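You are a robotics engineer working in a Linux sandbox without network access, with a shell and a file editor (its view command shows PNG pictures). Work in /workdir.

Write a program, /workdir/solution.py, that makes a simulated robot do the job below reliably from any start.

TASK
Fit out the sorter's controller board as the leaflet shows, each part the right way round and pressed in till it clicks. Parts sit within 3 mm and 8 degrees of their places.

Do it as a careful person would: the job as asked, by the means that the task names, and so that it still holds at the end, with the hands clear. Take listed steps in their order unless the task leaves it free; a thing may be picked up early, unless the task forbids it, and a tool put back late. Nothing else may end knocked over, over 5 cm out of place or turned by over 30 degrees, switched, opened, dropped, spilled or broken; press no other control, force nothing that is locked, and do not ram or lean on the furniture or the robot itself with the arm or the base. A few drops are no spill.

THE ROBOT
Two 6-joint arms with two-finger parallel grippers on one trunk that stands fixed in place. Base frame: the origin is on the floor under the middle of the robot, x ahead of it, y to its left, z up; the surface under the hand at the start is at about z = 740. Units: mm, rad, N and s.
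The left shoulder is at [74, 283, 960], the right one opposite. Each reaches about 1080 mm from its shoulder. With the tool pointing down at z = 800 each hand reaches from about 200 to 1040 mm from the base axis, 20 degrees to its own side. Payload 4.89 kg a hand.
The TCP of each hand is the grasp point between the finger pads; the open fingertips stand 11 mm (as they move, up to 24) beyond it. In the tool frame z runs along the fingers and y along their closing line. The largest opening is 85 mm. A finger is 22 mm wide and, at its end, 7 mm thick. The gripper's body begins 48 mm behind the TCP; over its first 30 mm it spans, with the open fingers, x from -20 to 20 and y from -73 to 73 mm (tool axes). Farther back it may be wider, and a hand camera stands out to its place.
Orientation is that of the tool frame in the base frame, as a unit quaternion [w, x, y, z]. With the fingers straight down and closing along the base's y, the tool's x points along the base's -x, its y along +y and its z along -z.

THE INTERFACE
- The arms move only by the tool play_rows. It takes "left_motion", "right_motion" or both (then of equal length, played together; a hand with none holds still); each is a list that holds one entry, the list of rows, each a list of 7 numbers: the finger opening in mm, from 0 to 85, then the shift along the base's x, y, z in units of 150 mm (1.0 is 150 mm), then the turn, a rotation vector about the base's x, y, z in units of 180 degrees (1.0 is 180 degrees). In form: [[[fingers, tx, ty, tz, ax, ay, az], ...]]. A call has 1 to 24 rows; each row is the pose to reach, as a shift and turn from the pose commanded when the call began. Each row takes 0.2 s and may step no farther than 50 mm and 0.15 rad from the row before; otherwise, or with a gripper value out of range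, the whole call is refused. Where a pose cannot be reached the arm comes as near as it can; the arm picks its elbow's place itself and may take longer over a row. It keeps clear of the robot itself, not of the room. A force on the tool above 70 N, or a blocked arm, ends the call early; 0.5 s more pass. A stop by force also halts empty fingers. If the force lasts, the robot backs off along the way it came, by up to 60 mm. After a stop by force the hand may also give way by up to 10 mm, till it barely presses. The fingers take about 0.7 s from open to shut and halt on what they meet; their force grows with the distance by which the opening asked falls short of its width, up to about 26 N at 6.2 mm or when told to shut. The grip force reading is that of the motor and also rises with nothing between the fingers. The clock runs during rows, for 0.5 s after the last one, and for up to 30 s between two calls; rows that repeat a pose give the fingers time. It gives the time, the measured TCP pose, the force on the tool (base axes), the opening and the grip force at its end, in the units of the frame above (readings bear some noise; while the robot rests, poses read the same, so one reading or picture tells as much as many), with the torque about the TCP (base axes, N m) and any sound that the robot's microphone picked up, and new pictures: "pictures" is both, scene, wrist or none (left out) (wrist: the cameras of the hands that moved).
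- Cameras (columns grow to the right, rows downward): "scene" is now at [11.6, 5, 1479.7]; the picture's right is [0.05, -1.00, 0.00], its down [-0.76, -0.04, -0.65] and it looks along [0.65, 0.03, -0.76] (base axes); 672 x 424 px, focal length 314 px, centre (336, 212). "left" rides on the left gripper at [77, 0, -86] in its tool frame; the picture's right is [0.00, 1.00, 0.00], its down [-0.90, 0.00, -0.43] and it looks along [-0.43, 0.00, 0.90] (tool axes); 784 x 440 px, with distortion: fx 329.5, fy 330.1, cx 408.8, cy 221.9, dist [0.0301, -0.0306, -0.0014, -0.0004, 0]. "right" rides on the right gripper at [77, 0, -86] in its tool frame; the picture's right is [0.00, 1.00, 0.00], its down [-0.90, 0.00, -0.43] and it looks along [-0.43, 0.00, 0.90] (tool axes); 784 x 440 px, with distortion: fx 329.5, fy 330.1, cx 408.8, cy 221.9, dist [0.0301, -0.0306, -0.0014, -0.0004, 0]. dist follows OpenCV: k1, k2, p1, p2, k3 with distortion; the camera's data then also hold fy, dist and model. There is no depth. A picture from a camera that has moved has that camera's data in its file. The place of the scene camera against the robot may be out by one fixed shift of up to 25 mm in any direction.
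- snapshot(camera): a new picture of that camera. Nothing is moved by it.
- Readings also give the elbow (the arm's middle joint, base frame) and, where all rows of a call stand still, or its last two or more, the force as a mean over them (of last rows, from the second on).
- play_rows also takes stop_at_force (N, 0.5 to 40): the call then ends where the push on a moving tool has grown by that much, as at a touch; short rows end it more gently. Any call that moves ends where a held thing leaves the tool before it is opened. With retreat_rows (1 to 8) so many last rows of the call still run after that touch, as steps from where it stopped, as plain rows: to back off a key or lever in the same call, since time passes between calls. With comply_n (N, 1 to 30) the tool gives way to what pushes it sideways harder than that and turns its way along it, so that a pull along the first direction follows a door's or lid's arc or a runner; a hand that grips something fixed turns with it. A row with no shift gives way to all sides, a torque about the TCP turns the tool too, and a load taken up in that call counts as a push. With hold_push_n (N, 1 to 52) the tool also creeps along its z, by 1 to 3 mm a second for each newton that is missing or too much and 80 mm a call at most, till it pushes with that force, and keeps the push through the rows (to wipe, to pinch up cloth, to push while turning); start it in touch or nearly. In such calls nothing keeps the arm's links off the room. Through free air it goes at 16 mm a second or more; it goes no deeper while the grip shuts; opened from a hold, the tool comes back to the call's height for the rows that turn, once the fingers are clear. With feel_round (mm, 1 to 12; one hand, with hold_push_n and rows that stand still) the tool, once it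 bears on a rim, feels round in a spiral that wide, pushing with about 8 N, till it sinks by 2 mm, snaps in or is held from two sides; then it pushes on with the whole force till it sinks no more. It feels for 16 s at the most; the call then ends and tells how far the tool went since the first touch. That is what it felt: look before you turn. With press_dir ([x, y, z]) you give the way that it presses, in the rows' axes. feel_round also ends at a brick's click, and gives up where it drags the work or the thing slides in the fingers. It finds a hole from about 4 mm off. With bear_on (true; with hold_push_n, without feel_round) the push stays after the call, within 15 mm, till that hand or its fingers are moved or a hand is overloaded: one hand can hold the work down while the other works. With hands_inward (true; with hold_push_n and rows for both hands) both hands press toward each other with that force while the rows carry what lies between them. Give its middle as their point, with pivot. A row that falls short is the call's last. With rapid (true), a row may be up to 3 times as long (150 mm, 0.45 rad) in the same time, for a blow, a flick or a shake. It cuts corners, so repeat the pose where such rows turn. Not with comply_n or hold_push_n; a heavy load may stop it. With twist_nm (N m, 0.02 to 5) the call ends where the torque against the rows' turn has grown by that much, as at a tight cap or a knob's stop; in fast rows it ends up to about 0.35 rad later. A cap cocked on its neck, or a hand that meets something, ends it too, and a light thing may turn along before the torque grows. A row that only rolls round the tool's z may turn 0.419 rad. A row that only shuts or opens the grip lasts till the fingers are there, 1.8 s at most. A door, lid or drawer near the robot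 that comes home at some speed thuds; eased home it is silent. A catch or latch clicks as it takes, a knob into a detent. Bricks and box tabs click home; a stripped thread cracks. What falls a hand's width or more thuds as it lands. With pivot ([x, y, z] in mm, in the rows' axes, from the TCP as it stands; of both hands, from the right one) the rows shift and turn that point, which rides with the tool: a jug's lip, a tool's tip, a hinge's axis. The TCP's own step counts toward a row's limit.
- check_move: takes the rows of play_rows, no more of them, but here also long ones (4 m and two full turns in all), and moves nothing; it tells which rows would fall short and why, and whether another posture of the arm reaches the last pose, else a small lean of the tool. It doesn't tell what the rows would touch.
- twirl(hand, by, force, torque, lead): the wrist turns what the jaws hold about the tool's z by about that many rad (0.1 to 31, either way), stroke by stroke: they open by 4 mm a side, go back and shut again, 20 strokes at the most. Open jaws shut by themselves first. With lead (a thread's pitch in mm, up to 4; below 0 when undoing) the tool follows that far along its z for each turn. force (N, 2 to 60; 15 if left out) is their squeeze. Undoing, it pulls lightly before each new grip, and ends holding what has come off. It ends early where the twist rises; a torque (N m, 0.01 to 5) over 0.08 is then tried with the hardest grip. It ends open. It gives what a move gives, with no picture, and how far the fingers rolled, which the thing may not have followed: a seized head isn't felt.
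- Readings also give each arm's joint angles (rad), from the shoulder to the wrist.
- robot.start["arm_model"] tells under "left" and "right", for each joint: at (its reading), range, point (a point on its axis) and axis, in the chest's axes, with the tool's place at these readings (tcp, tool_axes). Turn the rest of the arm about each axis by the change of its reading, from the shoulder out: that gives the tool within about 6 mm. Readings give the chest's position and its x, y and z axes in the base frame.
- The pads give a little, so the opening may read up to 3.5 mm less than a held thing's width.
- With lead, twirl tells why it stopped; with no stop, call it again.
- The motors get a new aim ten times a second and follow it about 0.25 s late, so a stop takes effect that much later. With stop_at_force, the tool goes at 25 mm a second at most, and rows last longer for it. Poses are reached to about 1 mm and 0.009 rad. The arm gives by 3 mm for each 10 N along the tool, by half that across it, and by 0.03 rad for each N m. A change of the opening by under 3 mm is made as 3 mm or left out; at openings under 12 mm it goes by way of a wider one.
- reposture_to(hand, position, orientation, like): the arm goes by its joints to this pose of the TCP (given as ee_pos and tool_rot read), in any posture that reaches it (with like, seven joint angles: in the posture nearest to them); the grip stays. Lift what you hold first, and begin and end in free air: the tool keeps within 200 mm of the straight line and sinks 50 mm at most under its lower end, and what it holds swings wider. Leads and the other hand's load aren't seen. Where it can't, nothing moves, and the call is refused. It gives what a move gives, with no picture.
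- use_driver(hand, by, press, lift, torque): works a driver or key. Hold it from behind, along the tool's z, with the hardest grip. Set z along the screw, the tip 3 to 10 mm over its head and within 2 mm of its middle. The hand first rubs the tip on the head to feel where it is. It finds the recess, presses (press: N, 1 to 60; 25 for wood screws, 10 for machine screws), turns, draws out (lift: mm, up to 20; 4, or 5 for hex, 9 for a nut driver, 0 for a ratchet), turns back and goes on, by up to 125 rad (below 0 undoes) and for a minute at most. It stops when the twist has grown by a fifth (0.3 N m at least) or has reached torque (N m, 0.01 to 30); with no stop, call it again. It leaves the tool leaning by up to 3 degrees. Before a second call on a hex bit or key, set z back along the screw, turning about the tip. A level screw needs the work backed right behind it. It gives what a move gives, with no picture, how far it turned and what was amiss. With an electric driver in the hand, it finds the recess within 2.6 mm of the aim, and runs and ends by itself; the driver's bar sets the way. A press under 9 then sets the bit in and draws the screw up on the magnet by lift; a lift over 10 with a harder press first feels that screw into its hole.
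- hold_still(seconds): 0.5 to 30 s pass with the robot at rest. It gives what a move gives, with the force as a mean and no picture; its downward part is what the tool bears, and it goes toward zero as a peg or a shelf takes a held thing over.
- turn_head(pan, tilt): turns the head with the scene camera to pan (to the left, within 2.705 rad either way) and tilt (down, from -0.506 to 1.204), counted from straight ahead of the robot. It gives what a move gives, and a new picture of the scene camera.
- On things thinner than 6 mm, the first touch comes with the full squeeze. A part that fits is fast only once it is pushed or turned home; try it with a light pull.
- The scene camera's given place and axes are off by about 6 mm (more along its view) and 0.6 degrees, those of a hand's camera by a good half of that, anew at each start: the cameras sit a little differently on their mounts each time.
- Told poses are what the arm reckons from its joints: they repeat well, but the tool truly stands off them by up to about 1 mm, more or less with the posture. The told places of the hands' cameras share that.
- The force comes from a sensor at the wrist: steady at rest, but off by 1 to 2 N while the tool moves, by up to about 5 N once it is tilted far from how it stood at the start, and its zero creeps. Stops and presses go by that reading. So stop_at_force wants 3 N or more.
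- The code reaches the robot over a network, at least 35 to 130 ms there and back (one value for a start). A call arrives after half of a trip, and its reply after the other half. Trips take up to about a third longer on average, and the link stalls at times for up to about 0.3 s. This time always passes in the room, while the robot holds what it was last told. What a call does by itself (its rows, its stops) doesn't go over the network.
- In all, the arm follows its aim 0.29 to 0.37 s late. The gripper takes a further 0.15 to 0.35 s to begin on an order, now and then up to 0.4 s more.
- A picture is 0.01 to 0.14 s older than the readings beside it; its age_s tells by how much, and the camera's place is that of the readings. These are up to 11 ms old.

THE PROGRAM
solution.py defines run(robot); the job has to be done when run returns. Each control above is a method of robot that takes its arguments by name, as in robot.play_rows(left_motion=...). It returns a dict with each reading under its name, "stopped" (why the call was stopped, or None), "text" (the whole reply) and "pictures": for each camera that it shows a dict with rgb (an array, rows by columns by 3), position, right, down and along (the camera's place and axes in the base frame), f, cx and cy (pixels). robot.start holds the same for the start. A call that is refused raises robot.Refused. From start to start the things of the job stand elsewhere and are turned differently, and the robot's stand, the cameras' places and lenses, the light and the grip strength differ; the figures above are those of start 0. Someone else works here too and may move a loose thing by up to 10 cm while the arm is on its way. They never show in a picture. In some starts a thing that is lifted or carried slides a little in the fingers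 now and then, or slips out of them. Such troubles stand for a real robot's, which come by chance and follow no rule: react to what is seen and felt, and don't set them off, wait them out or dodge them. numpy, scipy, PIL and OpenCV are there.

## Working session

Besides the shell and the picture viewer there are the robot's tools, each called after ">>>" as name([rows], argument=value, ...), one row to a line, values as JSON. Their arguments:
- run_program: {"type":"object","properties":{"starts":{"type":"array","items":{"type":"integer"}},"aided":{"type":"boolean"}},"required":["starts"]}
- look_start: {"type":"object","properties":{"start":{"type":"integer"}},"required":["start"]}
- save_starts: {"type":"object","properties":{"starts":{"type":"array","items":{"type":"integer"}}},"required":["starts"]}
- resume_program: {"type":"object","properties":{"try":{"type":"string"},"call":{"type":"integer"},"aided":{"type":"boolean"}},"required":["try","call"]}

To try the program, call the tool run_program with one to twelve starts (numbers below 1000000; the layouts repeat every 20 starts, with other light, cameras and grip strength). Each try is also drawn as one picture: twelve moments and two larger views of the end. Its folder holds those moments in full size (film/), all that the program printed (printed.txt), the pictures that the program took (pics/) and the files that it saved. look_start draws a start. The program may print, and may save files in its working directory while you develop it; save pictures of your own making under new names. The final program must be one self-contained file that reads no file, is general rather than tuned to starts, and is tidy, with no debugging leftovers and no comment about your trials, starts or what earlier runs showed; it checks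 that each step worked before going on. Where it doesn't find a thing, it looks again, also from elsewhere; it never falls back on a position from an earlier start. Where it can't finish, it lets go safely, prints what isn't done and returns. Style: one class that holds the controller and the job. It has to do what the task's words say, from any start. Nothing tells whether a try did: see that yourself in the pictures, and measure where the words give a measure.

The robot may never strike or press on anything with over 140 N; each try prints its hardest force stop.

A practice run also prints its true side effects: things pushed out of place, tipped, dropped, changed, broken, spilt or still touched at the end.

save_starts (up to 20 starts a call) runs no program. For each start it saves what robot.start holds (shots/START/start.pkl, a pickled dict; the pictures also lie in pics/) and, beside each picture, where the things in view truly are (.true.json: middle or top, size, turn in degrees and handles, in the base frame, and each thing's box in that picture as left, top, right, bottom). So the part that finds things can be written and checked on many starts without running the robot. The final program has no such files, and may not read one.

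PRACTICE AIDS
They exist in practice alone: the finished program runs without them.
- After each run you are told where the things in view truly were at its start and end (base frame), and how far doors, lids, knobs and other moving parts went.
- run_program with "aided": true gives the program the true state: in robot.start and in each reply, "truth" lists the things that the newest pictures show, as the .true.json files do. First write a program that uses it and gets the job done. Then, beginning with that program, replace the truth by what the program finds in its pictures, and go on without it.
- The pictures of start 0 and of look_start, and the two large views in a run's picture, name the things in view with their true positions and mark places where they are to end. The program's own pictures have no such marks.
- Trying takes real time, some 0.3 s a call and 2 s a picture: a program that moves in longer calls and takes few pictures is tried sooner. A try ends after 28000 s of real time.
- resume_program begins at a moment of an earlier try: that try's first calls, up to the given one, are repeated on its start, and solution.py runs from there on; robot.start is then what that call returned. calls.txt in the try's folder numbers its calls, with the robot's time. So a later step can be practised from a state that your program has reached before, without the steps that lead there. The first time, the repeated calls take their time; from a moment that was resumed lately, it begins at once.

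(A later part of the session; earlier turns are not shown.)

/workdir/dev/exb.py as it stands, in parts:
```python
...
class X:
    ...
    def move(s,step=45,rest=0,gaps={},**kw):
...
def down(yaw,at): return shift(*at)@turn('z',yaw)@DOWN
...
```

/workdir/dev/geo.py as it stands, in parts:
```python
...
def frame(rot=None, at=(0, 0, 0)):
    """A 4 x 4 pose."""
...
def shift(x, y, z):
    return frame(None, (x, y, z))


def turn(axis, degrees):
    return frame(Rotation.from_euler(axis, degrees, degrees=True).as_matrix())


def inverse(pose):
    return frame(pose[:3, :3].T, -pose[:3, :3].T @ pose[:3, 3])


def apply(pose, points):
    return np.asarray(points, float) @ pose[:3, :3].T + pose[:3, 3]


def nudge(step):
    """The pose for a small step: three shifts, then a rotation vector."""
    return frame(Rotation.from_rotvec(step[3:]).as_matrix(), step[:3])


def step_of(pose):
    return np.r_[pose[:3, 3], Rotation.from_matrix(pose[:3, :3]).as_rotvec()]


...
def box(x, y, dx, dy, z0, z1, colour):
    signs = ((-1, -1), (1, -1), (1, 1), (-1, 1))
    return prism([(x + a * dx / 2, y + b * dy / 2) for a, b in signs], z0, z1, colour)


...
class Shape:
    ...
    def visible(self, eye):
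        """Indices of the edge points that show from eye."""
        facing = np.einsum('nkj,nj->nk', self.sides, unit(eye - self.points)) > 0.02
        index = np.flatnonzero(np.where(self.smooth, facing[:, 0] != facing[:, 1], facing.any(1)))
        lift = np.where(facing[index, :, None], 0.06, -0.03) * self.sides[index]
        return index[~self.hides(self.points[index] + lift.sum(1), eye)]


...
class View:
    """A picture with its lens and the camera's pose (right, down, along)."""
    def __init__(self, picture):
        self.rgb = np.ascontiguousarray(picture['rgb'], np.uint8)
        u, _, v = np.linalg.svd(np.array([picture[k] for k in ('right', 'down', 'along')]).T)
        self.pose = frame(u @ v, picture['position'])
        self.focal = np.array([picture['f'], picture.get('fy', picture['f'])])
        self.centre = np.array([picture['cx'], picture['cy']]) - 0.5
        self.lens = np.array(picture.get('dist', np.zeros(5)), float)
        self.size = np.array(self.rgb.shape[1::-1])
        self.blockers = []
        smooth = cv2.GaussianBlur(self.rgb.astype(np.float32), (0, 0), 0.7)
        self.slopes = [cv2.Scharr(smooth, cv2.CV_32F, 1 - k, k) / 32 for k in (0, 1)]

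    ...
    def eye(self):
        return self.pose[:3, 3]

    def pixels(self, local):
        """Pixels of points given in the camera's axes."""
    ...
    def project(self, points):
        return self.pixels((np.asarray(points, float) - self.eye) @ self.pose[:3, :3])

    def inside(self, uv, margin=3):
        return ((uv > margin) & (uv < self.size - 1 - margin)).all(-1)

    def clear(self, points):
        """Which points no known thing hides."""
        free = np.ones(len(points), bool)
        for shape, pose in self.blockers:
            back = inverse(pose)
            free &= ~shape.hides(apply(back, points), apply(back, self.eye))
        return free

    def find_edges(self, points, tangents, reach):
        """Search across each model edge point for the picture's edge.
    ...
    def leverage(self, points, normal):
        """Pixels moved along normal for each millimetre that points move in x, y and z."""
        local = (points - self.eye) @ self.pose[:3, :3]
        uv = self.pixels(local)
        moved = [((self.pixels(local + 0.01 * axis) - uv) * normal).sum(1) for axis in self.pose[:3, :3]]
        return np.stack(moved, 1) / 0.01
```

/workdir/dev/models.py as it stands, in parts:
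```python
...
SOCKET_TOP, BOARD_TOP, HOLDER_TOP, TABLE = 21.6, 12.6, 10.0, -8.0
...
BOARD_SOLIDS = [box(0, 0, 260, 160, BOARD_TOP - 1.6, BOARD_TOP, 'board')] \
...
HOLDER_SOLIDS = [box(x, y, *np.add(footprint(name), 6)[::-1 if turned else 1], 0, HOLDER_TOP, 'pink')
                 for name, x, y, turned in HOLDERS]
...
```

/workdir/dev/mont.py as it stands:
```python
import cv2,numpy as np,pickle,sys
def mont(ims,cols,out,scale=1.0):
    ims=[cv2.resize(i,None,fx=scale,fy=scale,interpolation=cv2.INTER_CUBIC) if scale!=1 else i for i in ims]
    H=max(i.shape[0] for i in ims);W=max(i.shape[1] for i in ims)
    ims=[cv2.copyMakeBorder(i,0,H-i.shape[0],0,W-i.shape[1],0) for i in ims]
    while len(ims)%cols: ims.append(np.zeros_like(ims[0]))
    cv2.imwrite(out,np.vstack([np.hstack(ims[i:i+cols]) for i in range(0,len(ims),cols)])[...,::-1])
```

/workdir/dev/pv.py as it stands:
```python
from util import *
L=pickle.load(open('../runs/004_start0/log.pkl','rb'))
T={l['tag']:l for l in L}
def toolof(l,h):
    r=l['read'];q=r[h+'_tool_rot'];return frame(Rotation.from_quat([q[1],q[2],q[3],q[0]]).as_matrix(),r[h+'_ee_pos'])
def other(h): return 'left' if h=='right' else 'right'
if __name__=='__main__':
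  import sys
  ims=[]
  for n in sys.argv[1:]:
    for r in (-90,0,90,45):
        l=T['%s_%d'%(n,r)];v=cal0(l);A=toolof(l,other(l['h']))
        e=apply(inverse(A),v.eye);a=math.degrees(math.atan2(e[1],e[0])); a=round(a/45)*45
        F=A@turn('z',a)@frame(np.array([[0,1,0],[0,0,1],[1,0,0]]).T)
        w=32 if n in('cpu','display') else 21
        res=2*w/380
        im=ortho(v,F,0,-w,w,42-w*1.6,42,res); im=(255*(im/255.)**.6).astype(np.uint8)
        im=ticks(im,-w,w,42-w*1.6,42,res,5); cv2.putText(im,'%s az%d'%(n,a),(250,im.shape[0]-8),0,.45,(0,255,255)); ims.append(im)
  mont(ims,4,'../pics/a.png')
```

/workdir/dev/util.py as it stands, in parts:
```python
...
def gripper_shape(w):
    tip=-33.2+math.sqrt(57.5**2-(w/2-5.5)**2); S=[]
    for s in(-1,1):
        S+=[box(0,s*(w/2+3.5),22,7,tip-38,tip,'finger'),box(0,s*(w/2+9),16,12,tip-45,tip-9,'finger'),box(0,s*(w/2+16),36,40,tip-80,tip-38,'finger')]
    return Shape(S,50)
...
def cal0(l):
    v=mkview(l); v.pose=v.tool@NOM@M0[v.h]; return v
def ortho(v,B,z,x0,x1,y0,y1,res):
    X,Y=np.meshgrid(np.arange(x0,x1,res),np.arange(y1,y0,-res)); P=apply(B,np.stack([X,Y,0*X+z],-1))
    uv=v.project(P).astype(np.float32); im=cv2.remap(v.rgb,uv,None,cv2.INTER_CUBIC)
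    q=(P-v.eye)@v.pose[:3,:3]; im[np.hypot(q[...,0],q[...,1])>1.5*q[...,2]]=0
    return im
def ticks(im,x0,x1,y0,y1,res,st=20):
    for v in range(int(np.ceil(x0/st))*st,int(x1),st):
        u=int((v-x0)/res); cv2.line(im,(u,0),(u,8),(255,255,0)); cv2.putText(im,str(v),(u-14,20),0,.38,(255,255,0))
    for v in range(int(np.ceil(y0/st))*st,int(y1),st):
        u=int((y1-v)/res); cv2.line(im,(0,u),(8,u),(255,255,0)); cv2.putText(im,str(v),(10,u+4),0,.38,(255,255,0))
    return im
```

View /workdir/pics/a.png

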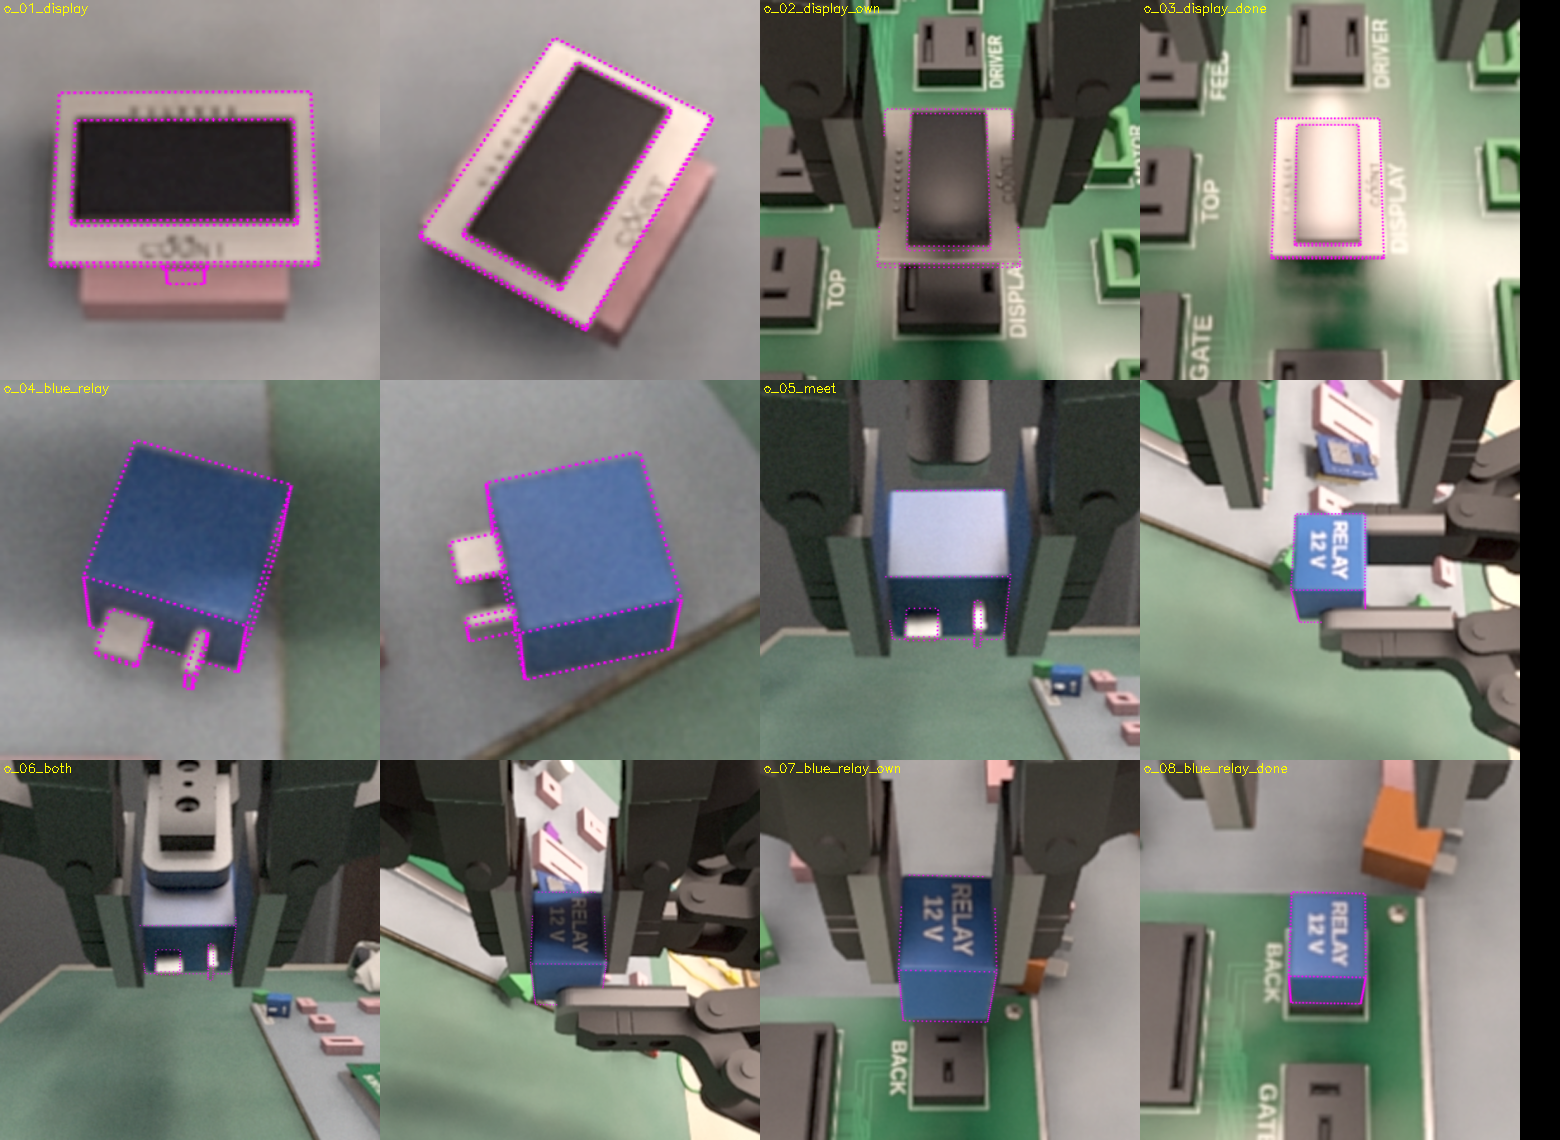

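```bash
cd /workdir
cd dev; cat > ex4.py <<'E'
import sys
sys.path.insert(0,'/workdir/dev')
from exb import *
def run(robot):
    e=X(robot); h='left'
    e.move(left=down(-90,[650,100,880]),right=down(0,[480,-300,950]))
    c=np.array(e.last[h+'_ee_pos']); print(c)
    c=np.array([650,100,880.]); rng=np.random.default_rng(0)
    def mv(d,n=1,rest=0,tag='',**kw):
        nonlocal c
        d=np.array(d,float); rows=[[85.,*(d*min(1,(i+1)/n)/150).tolist(),0,0,0] for i in range(n+rest)]
        r=robot.play_rows(left_motion=[rows],**kw); c=c+d
        print(tag,np.round(d,2),'err',np.round(np.array(r[h+'_ee_pos'])-c,2),np.round(np.array(r[h+'_tool_rot'])*2,3),r['clock'])
    for k in range(3): mv([0,0,0],tag='still')
    for k in range(3):
        mv([0,0,-30],tag='down'); mv([0,0,0],tag='still'); mv([0,0,0],rest=5,tag='still')
        r=robot.hold_still(seconds=1); print('hold',np.round(np.array(r[h+'_ee_pos'])-c,2))
        mv([0,0,30],rest=2,tag='up')
    for k in range(8): mv([0,.3,0],tag='y')
    for k in range(8): mv([0,-.3,0],tag='y')
    for k in range(6): mv([.3,0,0],tag='x')
    for k in range(6): mv([-.3,0,0],tag='x')
    for k in range(8): mv([0,0,-2],tag='z')
    for k in range(8): mv([0,0,-2],n=3,rest=1,tag='zs')
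E
cp ex4.py ../solution.py
```

```text
(no output)
```

>>> run_program(starts=[0], aided=true)

```text
start 0: the program ran to its end; ended at 69 s after 63 calls; force stops 0; side effects: none; picture: runs/007_start0/film.png
truly, at the start (base frame, mm): blue relay middle [547.0, 346.0, 758.0], turned 166.0 degrees; orange relay middle [786.0, 277.0, 758.0], turned 162.0 degrees; blue relay middle [772.0, -264.0, 758.0], turned 72.0 degrees; orange relay middle [726.0, 211.0, 758.0], turned -107.0 degrees; yellow fuse middle [780.0, 142.0, 750.0], turned 133.0 degrees; red fuse middle [535.0, -262.0, 750.0], turned -121.0 degrees; purple fuse middle [683.0, -133.0, 750.0], turned 165.0 degrees; red driver board middle [768.0, 426.0, 752.0], turned -169.0 degrees; red driver board middle [697.0, -221.0, 758.0], turned 95.0 degrees; processor board middle [617.0, -131.0, 757.0], turned 110.0 degrees; display board middle [655.0, 265.0, 759.0], turned -90.0 degrees; short terminal plug middle [540.0, 398.0, 754.0], turned -60.0 degrees; long terminal plug middle [530.0, -216.0, 754.0], turned -116.0 degrees; short terminal plug middle [525.0, -94.0, 754.0], turned 152.0 degrees; medium terminal plug middle [621.0, 218.0, 754.0], turned 22.0 degrees; black buzzer middle [743.0, -97.0, 758.0], turned 5.0 degrees
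truly, at the end (base frame, mm): blue relay middle [547.0, 346.0, 758.0], turned 166.0 degrees; orange relay middle [786.0, 277.0, 758.0], turned 162.0 degrees; blue relay middle [772.0, -264.0, 758.0], turned 72.0 degrees; orange relay middle [726.0, 211.0, 758.0], turned -107.0 degrees; yellow fuse middle [780.0, 142.0, 750.0], turned 133.0 degrees; red fuse middle [535.0, -262.0, 750.0], turned -121.0 degrees; purple fuse middle [683.0, -133.0, 750.0], turned 165.0 degrees; red driver board middle [768.0, 426.0, 752.0], turned -169.0 degrees; red driver board middle [697.0, -221.0, 758.0], turned 95.0 degrees; processor board middle [617.0, -131.0, 757.0], turned 110.0 degrees; display board middle [655.0, 265.0, 759.0], turned -90.0 degrees; short terminal plug middle [540.0, 398.0, 754.0], turned -60.0 degrees; long terminal plug middle [530.0, -216.0, 754.0], turned -116.0 degrees; short terminal plug middle [525.0, -94.0, 754.0], turned 152.0 degrees; medium terminal plug middle [621.0, 218.0, 754.0], turned 22.0 degrees; black buzzer middle [743.0, -97.0, 758.0], turned 5.0 degrees
1.414  1.414 -0.004] 34.2
y [ 0.  -0.3  0. ] err [-0.2  0.  -0.3] [ 0.004  1.414  1.414 -0.004] 35.1
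y [ 0.  -0.3  0. ] err [-0.2  0.3 -0.3] [ 0.004  1.414  1.414 -0.004] 36.0
y [ 0.  -0.3  0. ] err [-0.2  0.6 -0.3] [ 0.004  1.414  1.414 -0.004] 36.9
y [ 0.  -0.3  0. ] err [-0.2 -0.2  0. ] [ 0.004  1.414  1.414 -0.004] 37.8
y [ 0.  -0.3  0. ] err [-0.2  0.1 -0.1] [ 0.004  1.414  1.414 -0.004] 38.7
y [ 0.  -0.3  0. ] err [-0.2  0.4  0. ] [ 0.004  1.414  1.414 -0.004] 39.6
x [0.3 0.  0. ] err [-0.5  0.4 -0.1] [ 0.004  1.414  1.414 -0.004] 40.5
x [0.3 0.  0. ] err [0.1 0.4 0. ] [ 0.002  1.414  1.414 -0.006] 41.4
x [0.3 0.  0. ] err [-0.3  0.3  0.1] [ 0.004  1.414  1.414 -0.004] 42.2
x [0.3 0.  0. ] err [-0.6  0.3  0.1] [ 0.004  1.414  1.414 -0.004] 43.1
x [0.3 0.  0. ] err [0.3 0.5 0.1] [ 0.004  1.414  1.414 -0.004] 44.0
x [0.3 0.  0. ] err [0.  0.5 0. ] [ 0.004  1.414  1.414 -0.004] 44.9
x [-0.3  0.   0. ] err [0.3 0.5 0.1] [ 0.004  1.414  1.414 -0.004] 45.9
x [-0.3  0.   0. ] err [0.6 0.5 0. ] [ 0.004  1.414  1.414 -0.004] 46.8
x [-0.3  0.   0. ] err [-0.4  0.4  0. ] [ 0.004  1.414  1.414 -0.004] 47.6
x [-0.3  0.   0. ] err [-0.1  0.4  0.1] [ 0.004  1.414  1.414 -0.004] 48.5
x [-0.3  0.   0. ] err [0.2 0.4 0.1] [ 0.004  1.414  1.414 -0.004] 49.4
x [-0.3  0.   0. ] err [-0.3  0.5  0.1] [ 0.004  1.414  1.414 -0.004] 50.3
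z [ 0.  0. -2.] err [-0.6  0.2  0.2] [ 0.004  1.414  1.414 -0.004] 51.2
z [ 0.  0. -2.] err [-0.4  0.3  0.2] [ 0.004  1.414  1.414 -0.004] 52.1
z [ 0.  0. -2.] err [-0.5  0.1 -0.2] [ 0.004  1.414  1.414 -0.004] 53.0
z [ 0.  0. -2.] err [-0.5  0.  -0.1] [ 0.004  1.414  1.414 -0.004] 53.9
z [ 0.  0. -2.] err [-0.3  0.2 -0.2] [ 0.002  1.414  1.414 -0.006] 54.8
z [ 0.  0. -2.] err [-0.4  0.1  0. ] [ 0.002  1.414  1.414 -0.006] 55.7
z [ 0.  0. -2.] err [-0.4  0.1 -0.1] [ 0.004  1.414  1.414 -0.004] 56.6
z [ 0.  0. -2.] err [-0.5  0.2 -0.4] [ 0.004  1.414  1.414 -0.004] 57.4
zs [ 0.  0. -2.] err [-0.4  0.3 -0.2] [ 0.004  1.414  1.414 -0.004] 58.9
zs [ 0.  0. -2.] err [-0.6  0.   0.3] [ 0.004  1.414  1.414 -0.004] 60.4
zs [ 0.  0. -2.] err [-0.5  0.2  0. ] [ 0.004  1.414  1.414 -0.004] 61.9
zs [ 0.  0. -2.] err [-0.5  0.   0.1] [ 0.004  1.414  1.414 -0.004] 63.4
zs [ 0.  0. -2.] err [-0.6 -0.1  0.3] [ 0.004  1.414  1.414 -0.004] 64.9
zs [ 0.  0. -2.] err [-0.3  0.1  0.2] [ 0.004  1.414  1.414 -0.004] 66.4
zs [ 0.  0. -2.] err [-0.5  0.1  0.3] [ 0.004  1.414  1.414 -0.004] 67.9
zs [ 0.  0. -2.] err [-0.3  0.1  0.6] [ 0.004  1.414  1.414 -0.004] 69.4
```

```bash
cd /workdir/runs; cat 007_start0/printed.txt
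```

```text
[649.1  99.8 879.7]
still [0. 0. 0.] err [-0.8  0.1 -0.1] [ 0.004  1.414  1.414 -0.004] 4.0
still [0. 0. 0.] err [-0.8  0.1 -0.2] [ 0.004  1.414  1.414 -0.004] 4.9
still [0. 0. 0.] err [-0.8  0.1 -0.2] [ 0.004  1.414  1.414 -0.004] 5.8
down [  0.   0. -30.] err [-0.6  0.2  0.3] [ 0.002  1.414  1.414 -0.006] 6.7
still [0. 0. 0.] err [-0.5  0.5  0. ] [ 0.004  1.414  1.414 -0.004] 7.6
still [0. 0. 0.] err [-0.5  0.5  0. ] [ 0.004  1.414  1.414 -0.004] 9.5
hold [-0.5  0.5  0. ]
up [ 0.  0. 30.] err [-0.1  0.2  0.2] [ 0.002  1.414  1.414 -0.006] 12.3
down [  0.   0. -30.] err [0.  0.  0.2] [ 0.002  1.414  1.414 -0.006] 13.2
still [0. 0. 0.] err [-0.1  0.   0.2] [ 0.004  1.414  1.414 -0.004] 14.1
still [0. 0. 0.] err [-0.1  0.   0.2] [ 0.004  1.414  1.414 -0.004] 16.0
hold [-0.1  0.   0.2]
up [ 0.  0. 30.] err [-0.5  0.   0.1] [ 0.004  1.414  1.414 -0.004] 18.8
down [  0.   0. -30.] err [ 0.1 -0.3  0.3] [ 0.002  1.414  1.414 -0.006] 19.7
still [0. 0. 0.] err [ 0.  -0.3  0.3] [ 0.004  1.414  1.414 -0.004] 20.6
still [0. 0. 0.] err [ 0.  -0.3  0.3] [ 0.004  1.414  1.414 -0.004] 22.5
hold [ 0.  -0.3  0.3]
up [ 0.  0. 30.] err [ 0.  -0.1  0. ] [ 0.004  1.414  1.414 -0.004] 25.3
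y [0.  0.3 0. ] err [-0.2  0.4  0. ] [ 0.004  1.414  1.414 -0.004] 26.2
y [0.  0.3 0. ] err [-0.2  0.1  0. ] [ 0.004  1.414  1.414 -0.004] 27.1
y [0.  0.3 0. ] err [-0.2 -0.2  0. ] [ 0.004  1.414  1.414 -0.004] 28.0
y [0.  0.3 0. ] err [0.  0.6 0. ] [ 0.004  1.414  1.414 -0.004] 28.9
y [0.  0.3 0. ] err [-0.1  0.1 -0.1] [ 0.004  1.414  1.414 -0.004] 29.8
y [0.  0.3 0. ] err [-0.1 -0.2 -0.1] [ 0.004  1.414  1.414 -0.004] 30.7
y [0.  0.3 0. ] err [-0.1  0.4  0.1] [ 0.004  1.414  1.414 -0.004] 31.6
y [0.  0.3 0. ] err [-0.1  0.1  0.1] [ 0.004  1.414  1.414 -0.004] 32.5
y [ 0.  -0.3  0. ] err [-0.1  0.4  0.1] [ 0.004  1.414  1.414 -0.004] 33.4
y [ 0.  -0.3  0. ] err [-0.1  0.7  0.1] [ 0.004  1.414  1.414 -0.004] 34.2
y [ 0.  -0.3  0. ] err [-0.2  0.  -0.3] [ 0.004  1.414  1.414 -0.004] 35.1
y [ 0.  -0.3  0. ] err [-0.2  0.3 -0.3] [ 0.004  1.414  1.414 -0.004] 36.0
y [ 0.  -0.3  0. ] err [-0.2  0.6 -0.3] [ 0.004  1.414  1.414 -0.004] 36.9
y [ 0.  -0.3  0. ] err [-0.2 -0.2  0. ] [ 0.004  1.414  1.414 -0.004] 37.8
y [ 0.  -0.3  0. ] err [-0.2  0.1 -0.1] [ 0.004  1.414  1.414 -0.004] 38.7
y [ 0.  -0.3  0. ] err [-0.2  0.4  0. ] [ 0.004  1.414  1.414 -0.004] 39.6
x [0.3 0.  0. ] err [-0.5  0.4 -0.1] [ 0.004  1.414  1.414 -0.004] 40.5
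x [0.3 0.  0. ] err [0.1 0.4 0. ] [ 0.002  1.414  1.414 -0.006] 41.4
x [0.3 0.  0. ] err [-0.3  0.3  0.1] [ 0.004  1.414  1.414 -0.004] 42.2
x [0.3 0.  0. ] err [-0.6  0.3  0.1] [ 0.004  1.414  1.414 -0.004] 43.1
x [0.3 0.  0. ] err [0.3 0.5 0.1] [ 0.004  1.414  1.414 -0.004] 44.0
x [0.3 0.  0. ] err [0.  0.5 0. ] [ 0.004  1.414  1.414 -0.004] 44.9
x [-0.3  0.   0. ] err [0.3 0.5 0.1] [ 0.004  1.414  1.414 -0.004] 45.9
x [-0.3  0.   0. ] err [0.6 0.5 0. ] [ 0.004  1.414  1.414 -0.004] 46.8
x [-0.3  0.   0. ] err [-0.4  0.4  0. ] [ 0.004  1.414  1.414 -0.004] 47.6
x [-0.3  0.   0. ] err [-0.1  0.4  0.1] [ 0.004  1.414  1.414 -0.004] 48.5
x [-0.3  0.   0. ] err [0.2 0.4 0.1] [ 0.004  1.414  1.414 -0.004] 49.4
x [-0.3  0.   0. ] err [-0.3  0.5  0.1] [ 0.004  1.414  1.414 -0.004] 50.3
z [ 0.  0. -2.] err [-0.6  0.2  0.2] [ 0.004  1.414  1.414 -0.004] 51.2
z [ 0.  0. -2.] err [-0.4  0.3  0.2] [ 0.004  1.414  1.414 -0.004] 52.1
z [ 0.  0. -2.] err [-0.5  0.1 -0.2] [ 0.004  1.414  1.414 -0.004] 53.0
z [ 0.  0. -2.] err [-0.5  0.  -0.1] [ 0.004  1.414  1.414 -0.004] 53.9
z [ 0.  0. -2.] err [-0.3  0.2 -0.2] [ 0.002  1.414  1.414 -0.006] 54.8
z [ 0.  0. -2.] err [-0.4  0.1  0. ] [ 0.002  1.414  1.414 -0.006] 55.7
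z [ 0.  0. -2.] err [-0.4  0.1 -0.1] [ 0.004  1.414  1.414 -0.004] 56.6
z [ 0.  0. -2.] err [-0.5  0.2 -0.4] [ 0.004  1.414  1.414 -0.004] 57.4
zs [ 0.  0. -2.] err [-0.4  0.3 -0.2] [ 0.004  1.414  1.414 -0.004] 58.9
zs [ 0.  0. -2.] err [-0.6  0.   0.3] [ 0.004  1.414  1.414 -0.004] 60.4
zs [ 0.  0. -2.] err [-0.5  0.2  0. ] [ 0.004  1.414  1.414 -0.004] 61.9
zs [ 0.  0. -2.] err [-0.5  0.   0.1] [ 0.004  1.414  1.414 -0.004] 63.4
zs [ 0.  0. -2.] err [-0.6 -0.1  0.3] [ 0.004  1.414  1.414 -0.004] 64.9
zs [ 0.  0. -2.] err [-0.3  0.1  0.2] [ 0.004  1.414  1.414 -0.004] 66.4
zs [ 0.  0. -2.] err [-0.5  0.1  0.3] [ 0.004  1.414  1.414 -0.004] 67.9
zs [ 0.  0. -2.] err [-0.3  0.1  0.6] [ 0.004  1.414  1.414 -0.004] 69.4
```

```bash
cd /workdir
cd dev; python - <<'E'
from mont import *
ims=[]
for s in range(20):
    d=pickle.load(open(f'../shots/{s}/start.pkl','rb'))
    ims.append(d['pictures']['scene']['rgb'][70:300,140:560])
mont(ims,4,'../pics/a.png',0.95)
E
```

```text
(no output)
```

View /workdir/pics/a.png

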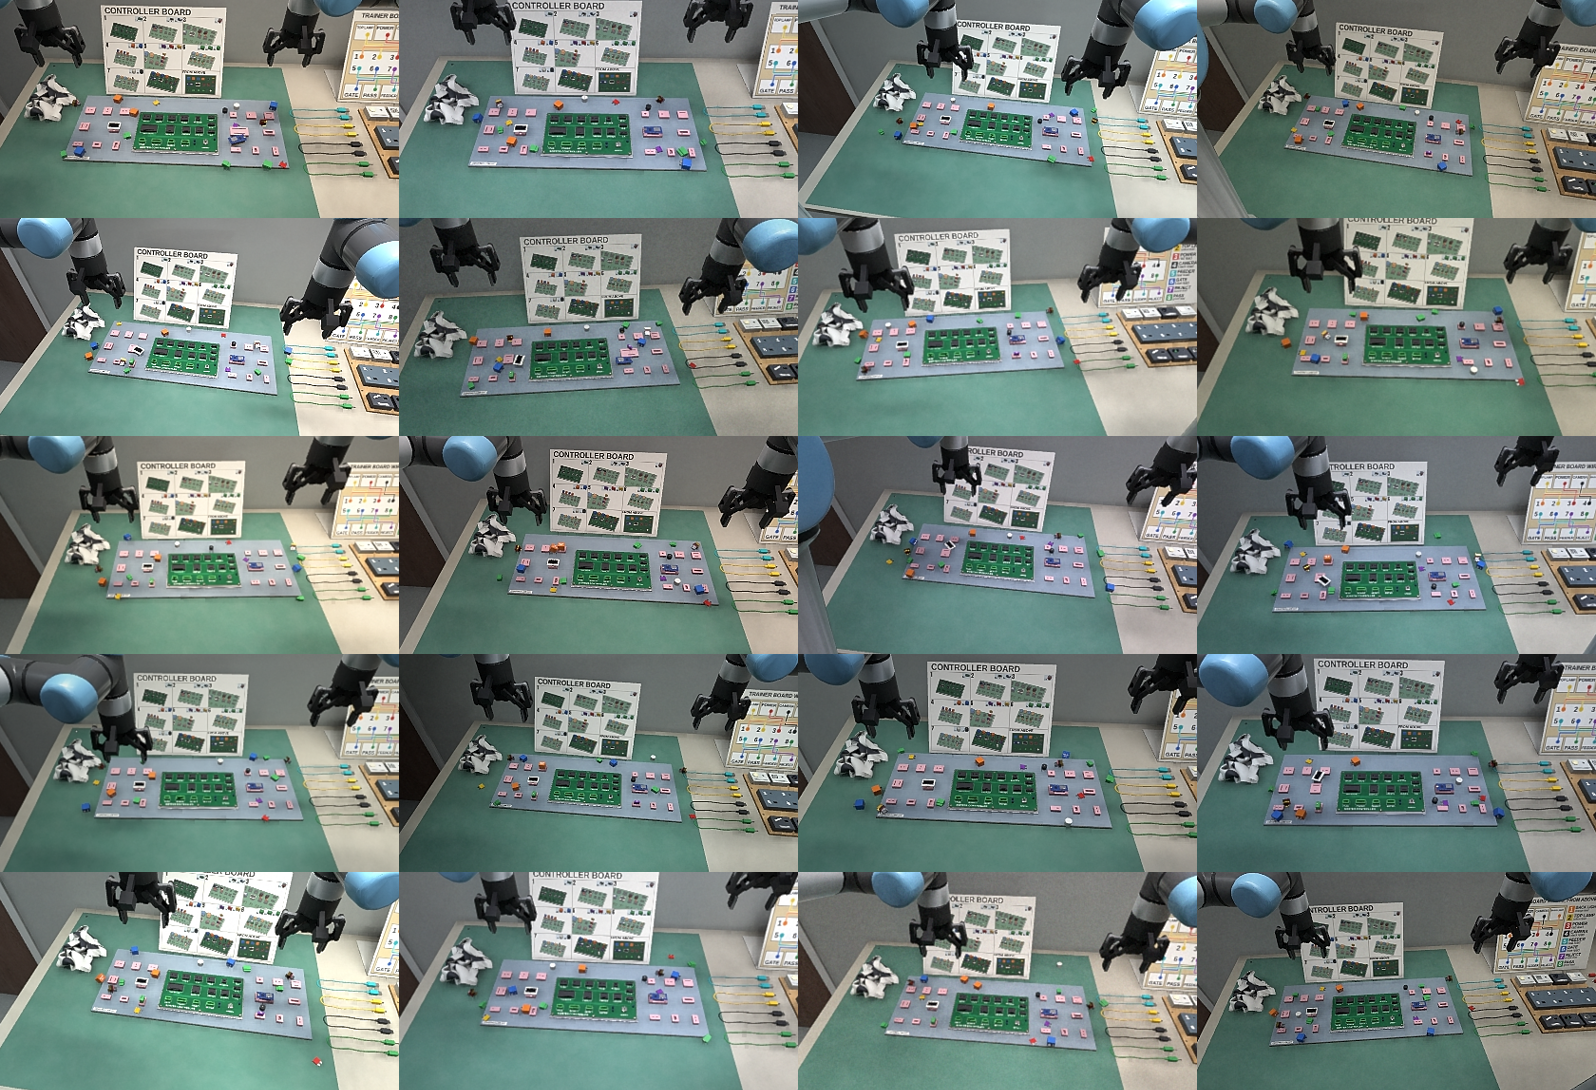

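```bash
cd /workdir/dev; cat > kit.py <<'E'
from models import *

PAINT = {'table': (75, 125, 105), 'mat': (140, 145, 160), 'pink': (215, 170, 180), 'board': (35, 110, 60),
         'black': (45, 45, 48), 'green': (80, 165, 90), 'tin': (200, 200, 200), 'steel': (170, 170, 170),
         'hole': (20, 25, 20)}
MAT = box(0, 25, 687, 287, TABLE, 0, 'mat')


def plane_points(half, grain):
    x, y = np.meshgrid(*(np.arange(-h, h + grain / 2, grain) for h in half))
    return np.stack([x, y, 0 * x], -1)


def contrast(rgb, valid, blur):
    """Local contrast of brightness and colour, which light and lens leave much the same."""
    r, g, b = np.moveaxis(np.log(rgb.astype(np.float32) + 20), -1, 0)
    layers = np.dstack([(r + g + b) / 4, g - r, g - b]) * valid[..., None]
    share = cv2.GaussianBlur(valid.astype(np.float32), (0, 0), blur) + 1e-3
    return (layers - cv2.GaussianBlur(layers, (0, 0), blur) / share[..., None]) * valid[..., None]


def draw_kit(eye, half, grain):
    """The kit as seen from eye, laid out in the plane of its board."""
    size = plane_points(half, grain).shape[:2]
    drawing = np.full((*size, 3), PAINT['table'], np.uint8)
    for outline, z0, z1, colour in [MAT] + HOLDER_SOLIDS + BOARD_SOLIDS:
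        ends = [eye[:2] + (outline - eye[:2]) * (eye[2] - BOARD_TOP) / (eye[2] - z) for z in (z0, z1)]
        for points, shade in ((np.vstack(ends), 0.6), (ends[1], 1.0)):
            hull = cv2.convexHull(np.round((points + half) / grain * 16).astype(np.int32))
            cv2.fillConvexPoly(drawing, hull, [shade * c for c in PAINT[colour]], cv2.LINE_AA, 4)
    return contrast(drawing, np.ones(size, bool), 12)


def match_kit(view, guess, half, play, grain, turns, lifts):
    """Slide a drawing of the kit over the picture; gives how well it fits, and the kit's pose."""
    drawing = draw_kit(apply(inverse(guess), view.eye), half, grain)
    grid = plane_points(np.add(half, play), grain)
    best = (-1.0, guess)
    for degrees in turns:
        for lift in lifts:
            pose = guess @ shift(0, 0, lift) @ turn('z', degrees)
            rgb, valid = view.sample(apply(pose, grid + (0, 0, BOARD_TOP)))
            seen = contrast(rgb, valid, 12)
            fit = cv2.matchTemplate(seen, drawing, cv2.TM_CCORR_NORMED)
            _, score, _, (u, v) = cv2.minMaxLoc(fit)
            if score > best[0]:
                best = (score, pose @ shift(u * grain - play, v * grain - play, 0))
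    return best


def fit_edges(shape, pose, views, reaches, slack=(3, 3, 3, 0.1, 0.1, 0.1)):
    """Move a shape till its edges lie on those of the pictures.

    Gives the pose, the share of edges found, and how firmly each of its six freedoms is held."""
    first, prior = pose, np.diag(np.array(slack, float) ** -2)
    for reach in reaches:
        rows = [np.zeros((1, 8))]
        for view in views:
            index = shape.visible(apply(inverse(pose), view.eye))
            points = apply(pose, shape.points[index])
            keep = view.inside(view.project(points), reach + 2) & view.clear(points)
            index, points = index[keep], points[keep]
            if len(index):
                normal, gap, weight = view.find_edges(points, shape.tangents[index] @ pose[:3, :3].T, reach)
                lever = view.leverage(points, normal) @ pose[:3, :3]
                rows.append(np.c_[lever, np.cross(shape.points[index] - shape.middle, lever), gap, weight])
        rows = np.vstack(rows)
        slope, gap, weight = rows[:, :6], rows[:, 6], rows[:, 7]
        centred = shift(*shape.middle)
        moved, step = step_of(inverse(first @ centred) @ pose @ centred), np.zeros(6)
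        for width in (1, 0.5, 0.3, 0.3, 0.3):
            trust = 0.3 * weight / (1 + ((gap - slope @ step) / (width * reach)) ** 2) ** 2
            firmness = (slope.T * trust) @ slope
            step = np.linalg.solve(firmness + prior, (slope.T * trust) @ gap - prior @ moved)
        pose = pose @ centred @ nudge(step) @ inverse(centred)
    return pose, float((weight * np.exp(-0.5 * (gap - slope @ step) ** 2)).mean()), firmness
E
python - <<'E'
import re
s=open('geo.py').read()
s=s.replace('''    def clear(self, points):''','''    def sample(self, points):
        """The colours at a grid of points, and which of them the picture shows."""
        local = ((points - self.eye) @ self.pose[:3, :3]).astype(np.float32)
        uv = self.pixels(local)
        valid = (cv2.remap(self.free, uv, None, cv2.INTER_NEAREST) > 0) \\
            & (np.hypot(local[..., 0], local[..., 1]) < 1.5 * local[..., 2])
        return cv2.remap(self.rgb, uv, None, cv2.INTER_LINEAR), valid

    def block(self, shape, pose):
        """Blank out what a thing close to the camera covers."""
        for outline, z0, z1, _ in shape.solids:
            corners = [np.c_[outline, np.full(len(outline), z)] for z in (z0, z1)]
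            hull = cv2.convexHull(np.round(self.project(apply(pose, np.vstack(corners)))).astype(np.int32))
            cv2.fillConvexPoly(self.free, hull, 0)

    def clear(self, points):''')
s=s.replace("        self.blockers = []\n","        self.blockers, self.free = [], np.ones(self.rgb.shape[:2], np.uint8)\n")
open('geo.py','w').write(s)
E
cat > t2.py <<'E'
from util import *
from kit import *
import time,json
G0=frame(np.array([[0,-1,0],[1,0,0],[0,0,1.]]).T,(650,0,748))
for s in range(20):
    d=pickle.load(open(f'../shots/{s}/start.pkl','rb')); v=View(d['pictures']['scene']); t=time.time()
    sc,K=match_kit(v,G0,(360,200),300,4,range(-40,41,4),[0])
    sc2,K=match_kit(v,K,(360,200),24,4,np.arange(-3,3.1,1),[-20,-10,0,10,20])
    print(s,round(sc,2),round(sc2,2),np.round(K[:3,3]),round(math.degrees(step_of(inverse(G0)@K)[5]),1),round(time.time()-t,1))
E
python t2.py; python - <<'E'
import sys; sys.path.insert(0,'/workdir/dev')
import os; os.chdir('/workdir/dev')
from pv import *
ims=[]
for l in (L[0],T['relay_above'],T['fuse_own'],T['knob_own']):
    v=cal0(l); v.block(gripper_shape(l['read'][v.h+'_width']),v.tool); im=(255*(v.rgb/255)**.5).astype(np.uint8); c,_=cv2.findContours(v.free,cv2.RETR_LIST,cv2.CHAIN_APPROX_NONE); cv2.drawContours(im,c,-1,(255,0,255),1); ims.append(im[::-1,::-1])
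mont(ims,2,'../pics/a.png')
E
```

```text
0 0.53 0.56 [666.  68. 728.] 1.0 0.6
1 0.57 0.58 [622.  12. 738.] 0.0 0.6
2 0.56 0.57 [670.  68. 738.] 0.0 0.6
3 0.51 0.58 [602. 116. 728.] -1.0 0.6
4 0.56 0.59 [670. 116. 728.] 0.0 0.6
5 0.59 0.59 [598.   8. 748.] 0.0 0.6
6 0.6 0.6 [726.  20. 738.] 0.0 0.6
7 0.59 0.6 [658. -52. 738.] 0.0 0.6
8 0.61 0.62 [662. -76. 738.] 0.0 0.6
9 0.55 0.57 [650. -40. 738.] 1.0 0.6
10 0.59 0.6 [610.  28. 738.] 0.0 0.6
11 0.58 0.6 [614.   8. 738.] 0.0 0.6
12 0.55 0.6 [674. -32. 728.] 0.0 0.6
13 0.54 0.57 [670.  64. 728.] 0.0 0.6
14 0.57 0.57 [710.  16. 748.] 0.0 0.6
15 0.58 0.6 [606.  12. 738.] 0.0 0.6
16 0.55 0.57 [626.  48. 738.] -1.0 0.6
17 0.59 0.6 [622.  20. 738.] 1.0 0.6
18 0.59 0.61 [650.  48. 738.] 1.0 0.6
19 0.55 0.58 [610.  20. 738.] 1.0 0.6
```

View /workdir/pics/a.png

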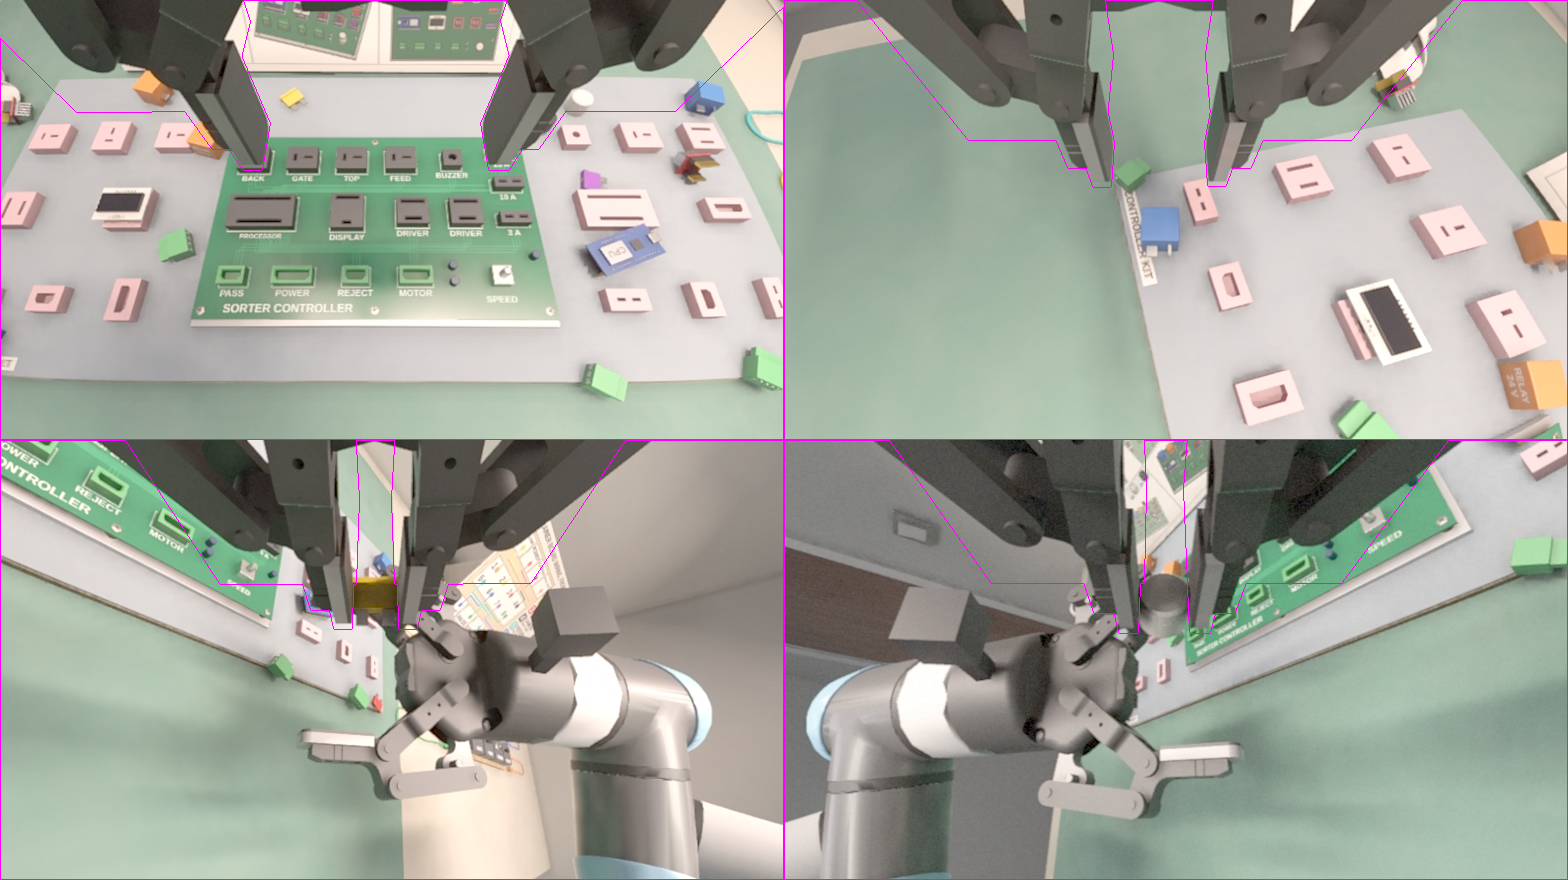

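```bash
cd /workdir/dev; python - <<'E'
from pv import *
K=pickle.load(open('K0.pkl','rb'))['left']
L3=pickle.load(open('../runs/003_start0/log.pkl','rb'))
V=[cal0(l) for l in L3[:10] if l['h']!='scene']+[cal0(l) for l in L3[10:22]]
print([(i,v.h,np.round(apply(inverse(K),v.eye))) for i,v in enumerate(V)])
def plane(y,lean): return K@shift(0,y,-8)@turn('x',90-lean)
best=[]
from kit import plane_points
grid=plane_points((200,130),1.5)+(-60,150,0)
for y in np.arange(166,186,2):
  for lean in np.arange(6,26,1):
    ims=[]
    for v in V[:10]:
        v.block(gripper_shape(85),v.tool); rgb,ok=v.sample(apply(plane(y,lean),grid)); g=rgb.mean(2).astype(np.float32); ims.append((g-cv2.GaussianBlur(g,(0,0),3))*cv2.erode(ok.astype(np.uint8),np.ones((9,9))))
    best.append((float((sum(ims)**2).sum()/sum((i**2).sum() for i in ims)),y,lean))
best.sort(reverse=True); print(best[:4]); _,y,lean=best[0]
d=pickle.load(open('../shots/0/start.pkl','rb')); sv=View(d['pictures']['scene'])
ims=[ticks(ortho(v,plane(y,lean),0,-350,250,-30,370,.8),-350,250,-30,370,.8,50) for v in (V[0],V[5])]
pr=d['pictures']['right']; pl=d['pictures']['left']
ims+=[ticks(ortho(View(p),K,-8,x,x+600,-150,350,.8),x,x+600,-150,350,.8,50) for p,x in((pl,-700),(pr,150))]
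mont(ims,2,'../pics/a.png')
E
```

```text
[(0, 'left', array([-69., -74., 290.])), (1, 'left', array([-179.,   69.,  285.])), (2, 'left', array([-69.,  70., 285.])), (3, 'left', array([ 41.,  69., 285.])), (4, 'left', array([-179.,   40.,  215.])), (5, 'left', array([-70.,  39., 215.])), (6, 'left', array([ 41.,  39., 215.])), (7, 'left', array([-179.,   10.,  145.])), (8, 'left', array([-69.,   9., 145.])), (9, 'left', array([ 41.,  10., 145.])), (10, 'left', array([-99.,  30., 147.])), (11, 'left', array([-18.,  30., 147.])), (12, 'left', array([ 62.,  30., 148.])), (13, 'left', array([111.,  30., 148.])), (14, 'left', array([-99., -30., 147.])), (15, 'left', array([-18., -29., 147.])), (16, 'left', array([ 61., -30., 148.])), (17, 'left', array([111., -30., 147.])), (18, 'left', array([-99., -80., 147.])), (19, 'left', array([-19., -80., 147.])), (20, 'left', array([ 61., -80., 148.])), (21, 'left', array([111., -80., 147.]))]
[(3.9876065254211426, np.int64(184), np.int64(25)), (3.344097852706909, np.int64(184), np.int64(24)), (3.3395867347717285, np.int64(182), np.int64(25)), (2.860339879989624, np.int64(184), np.int64(23))]
```

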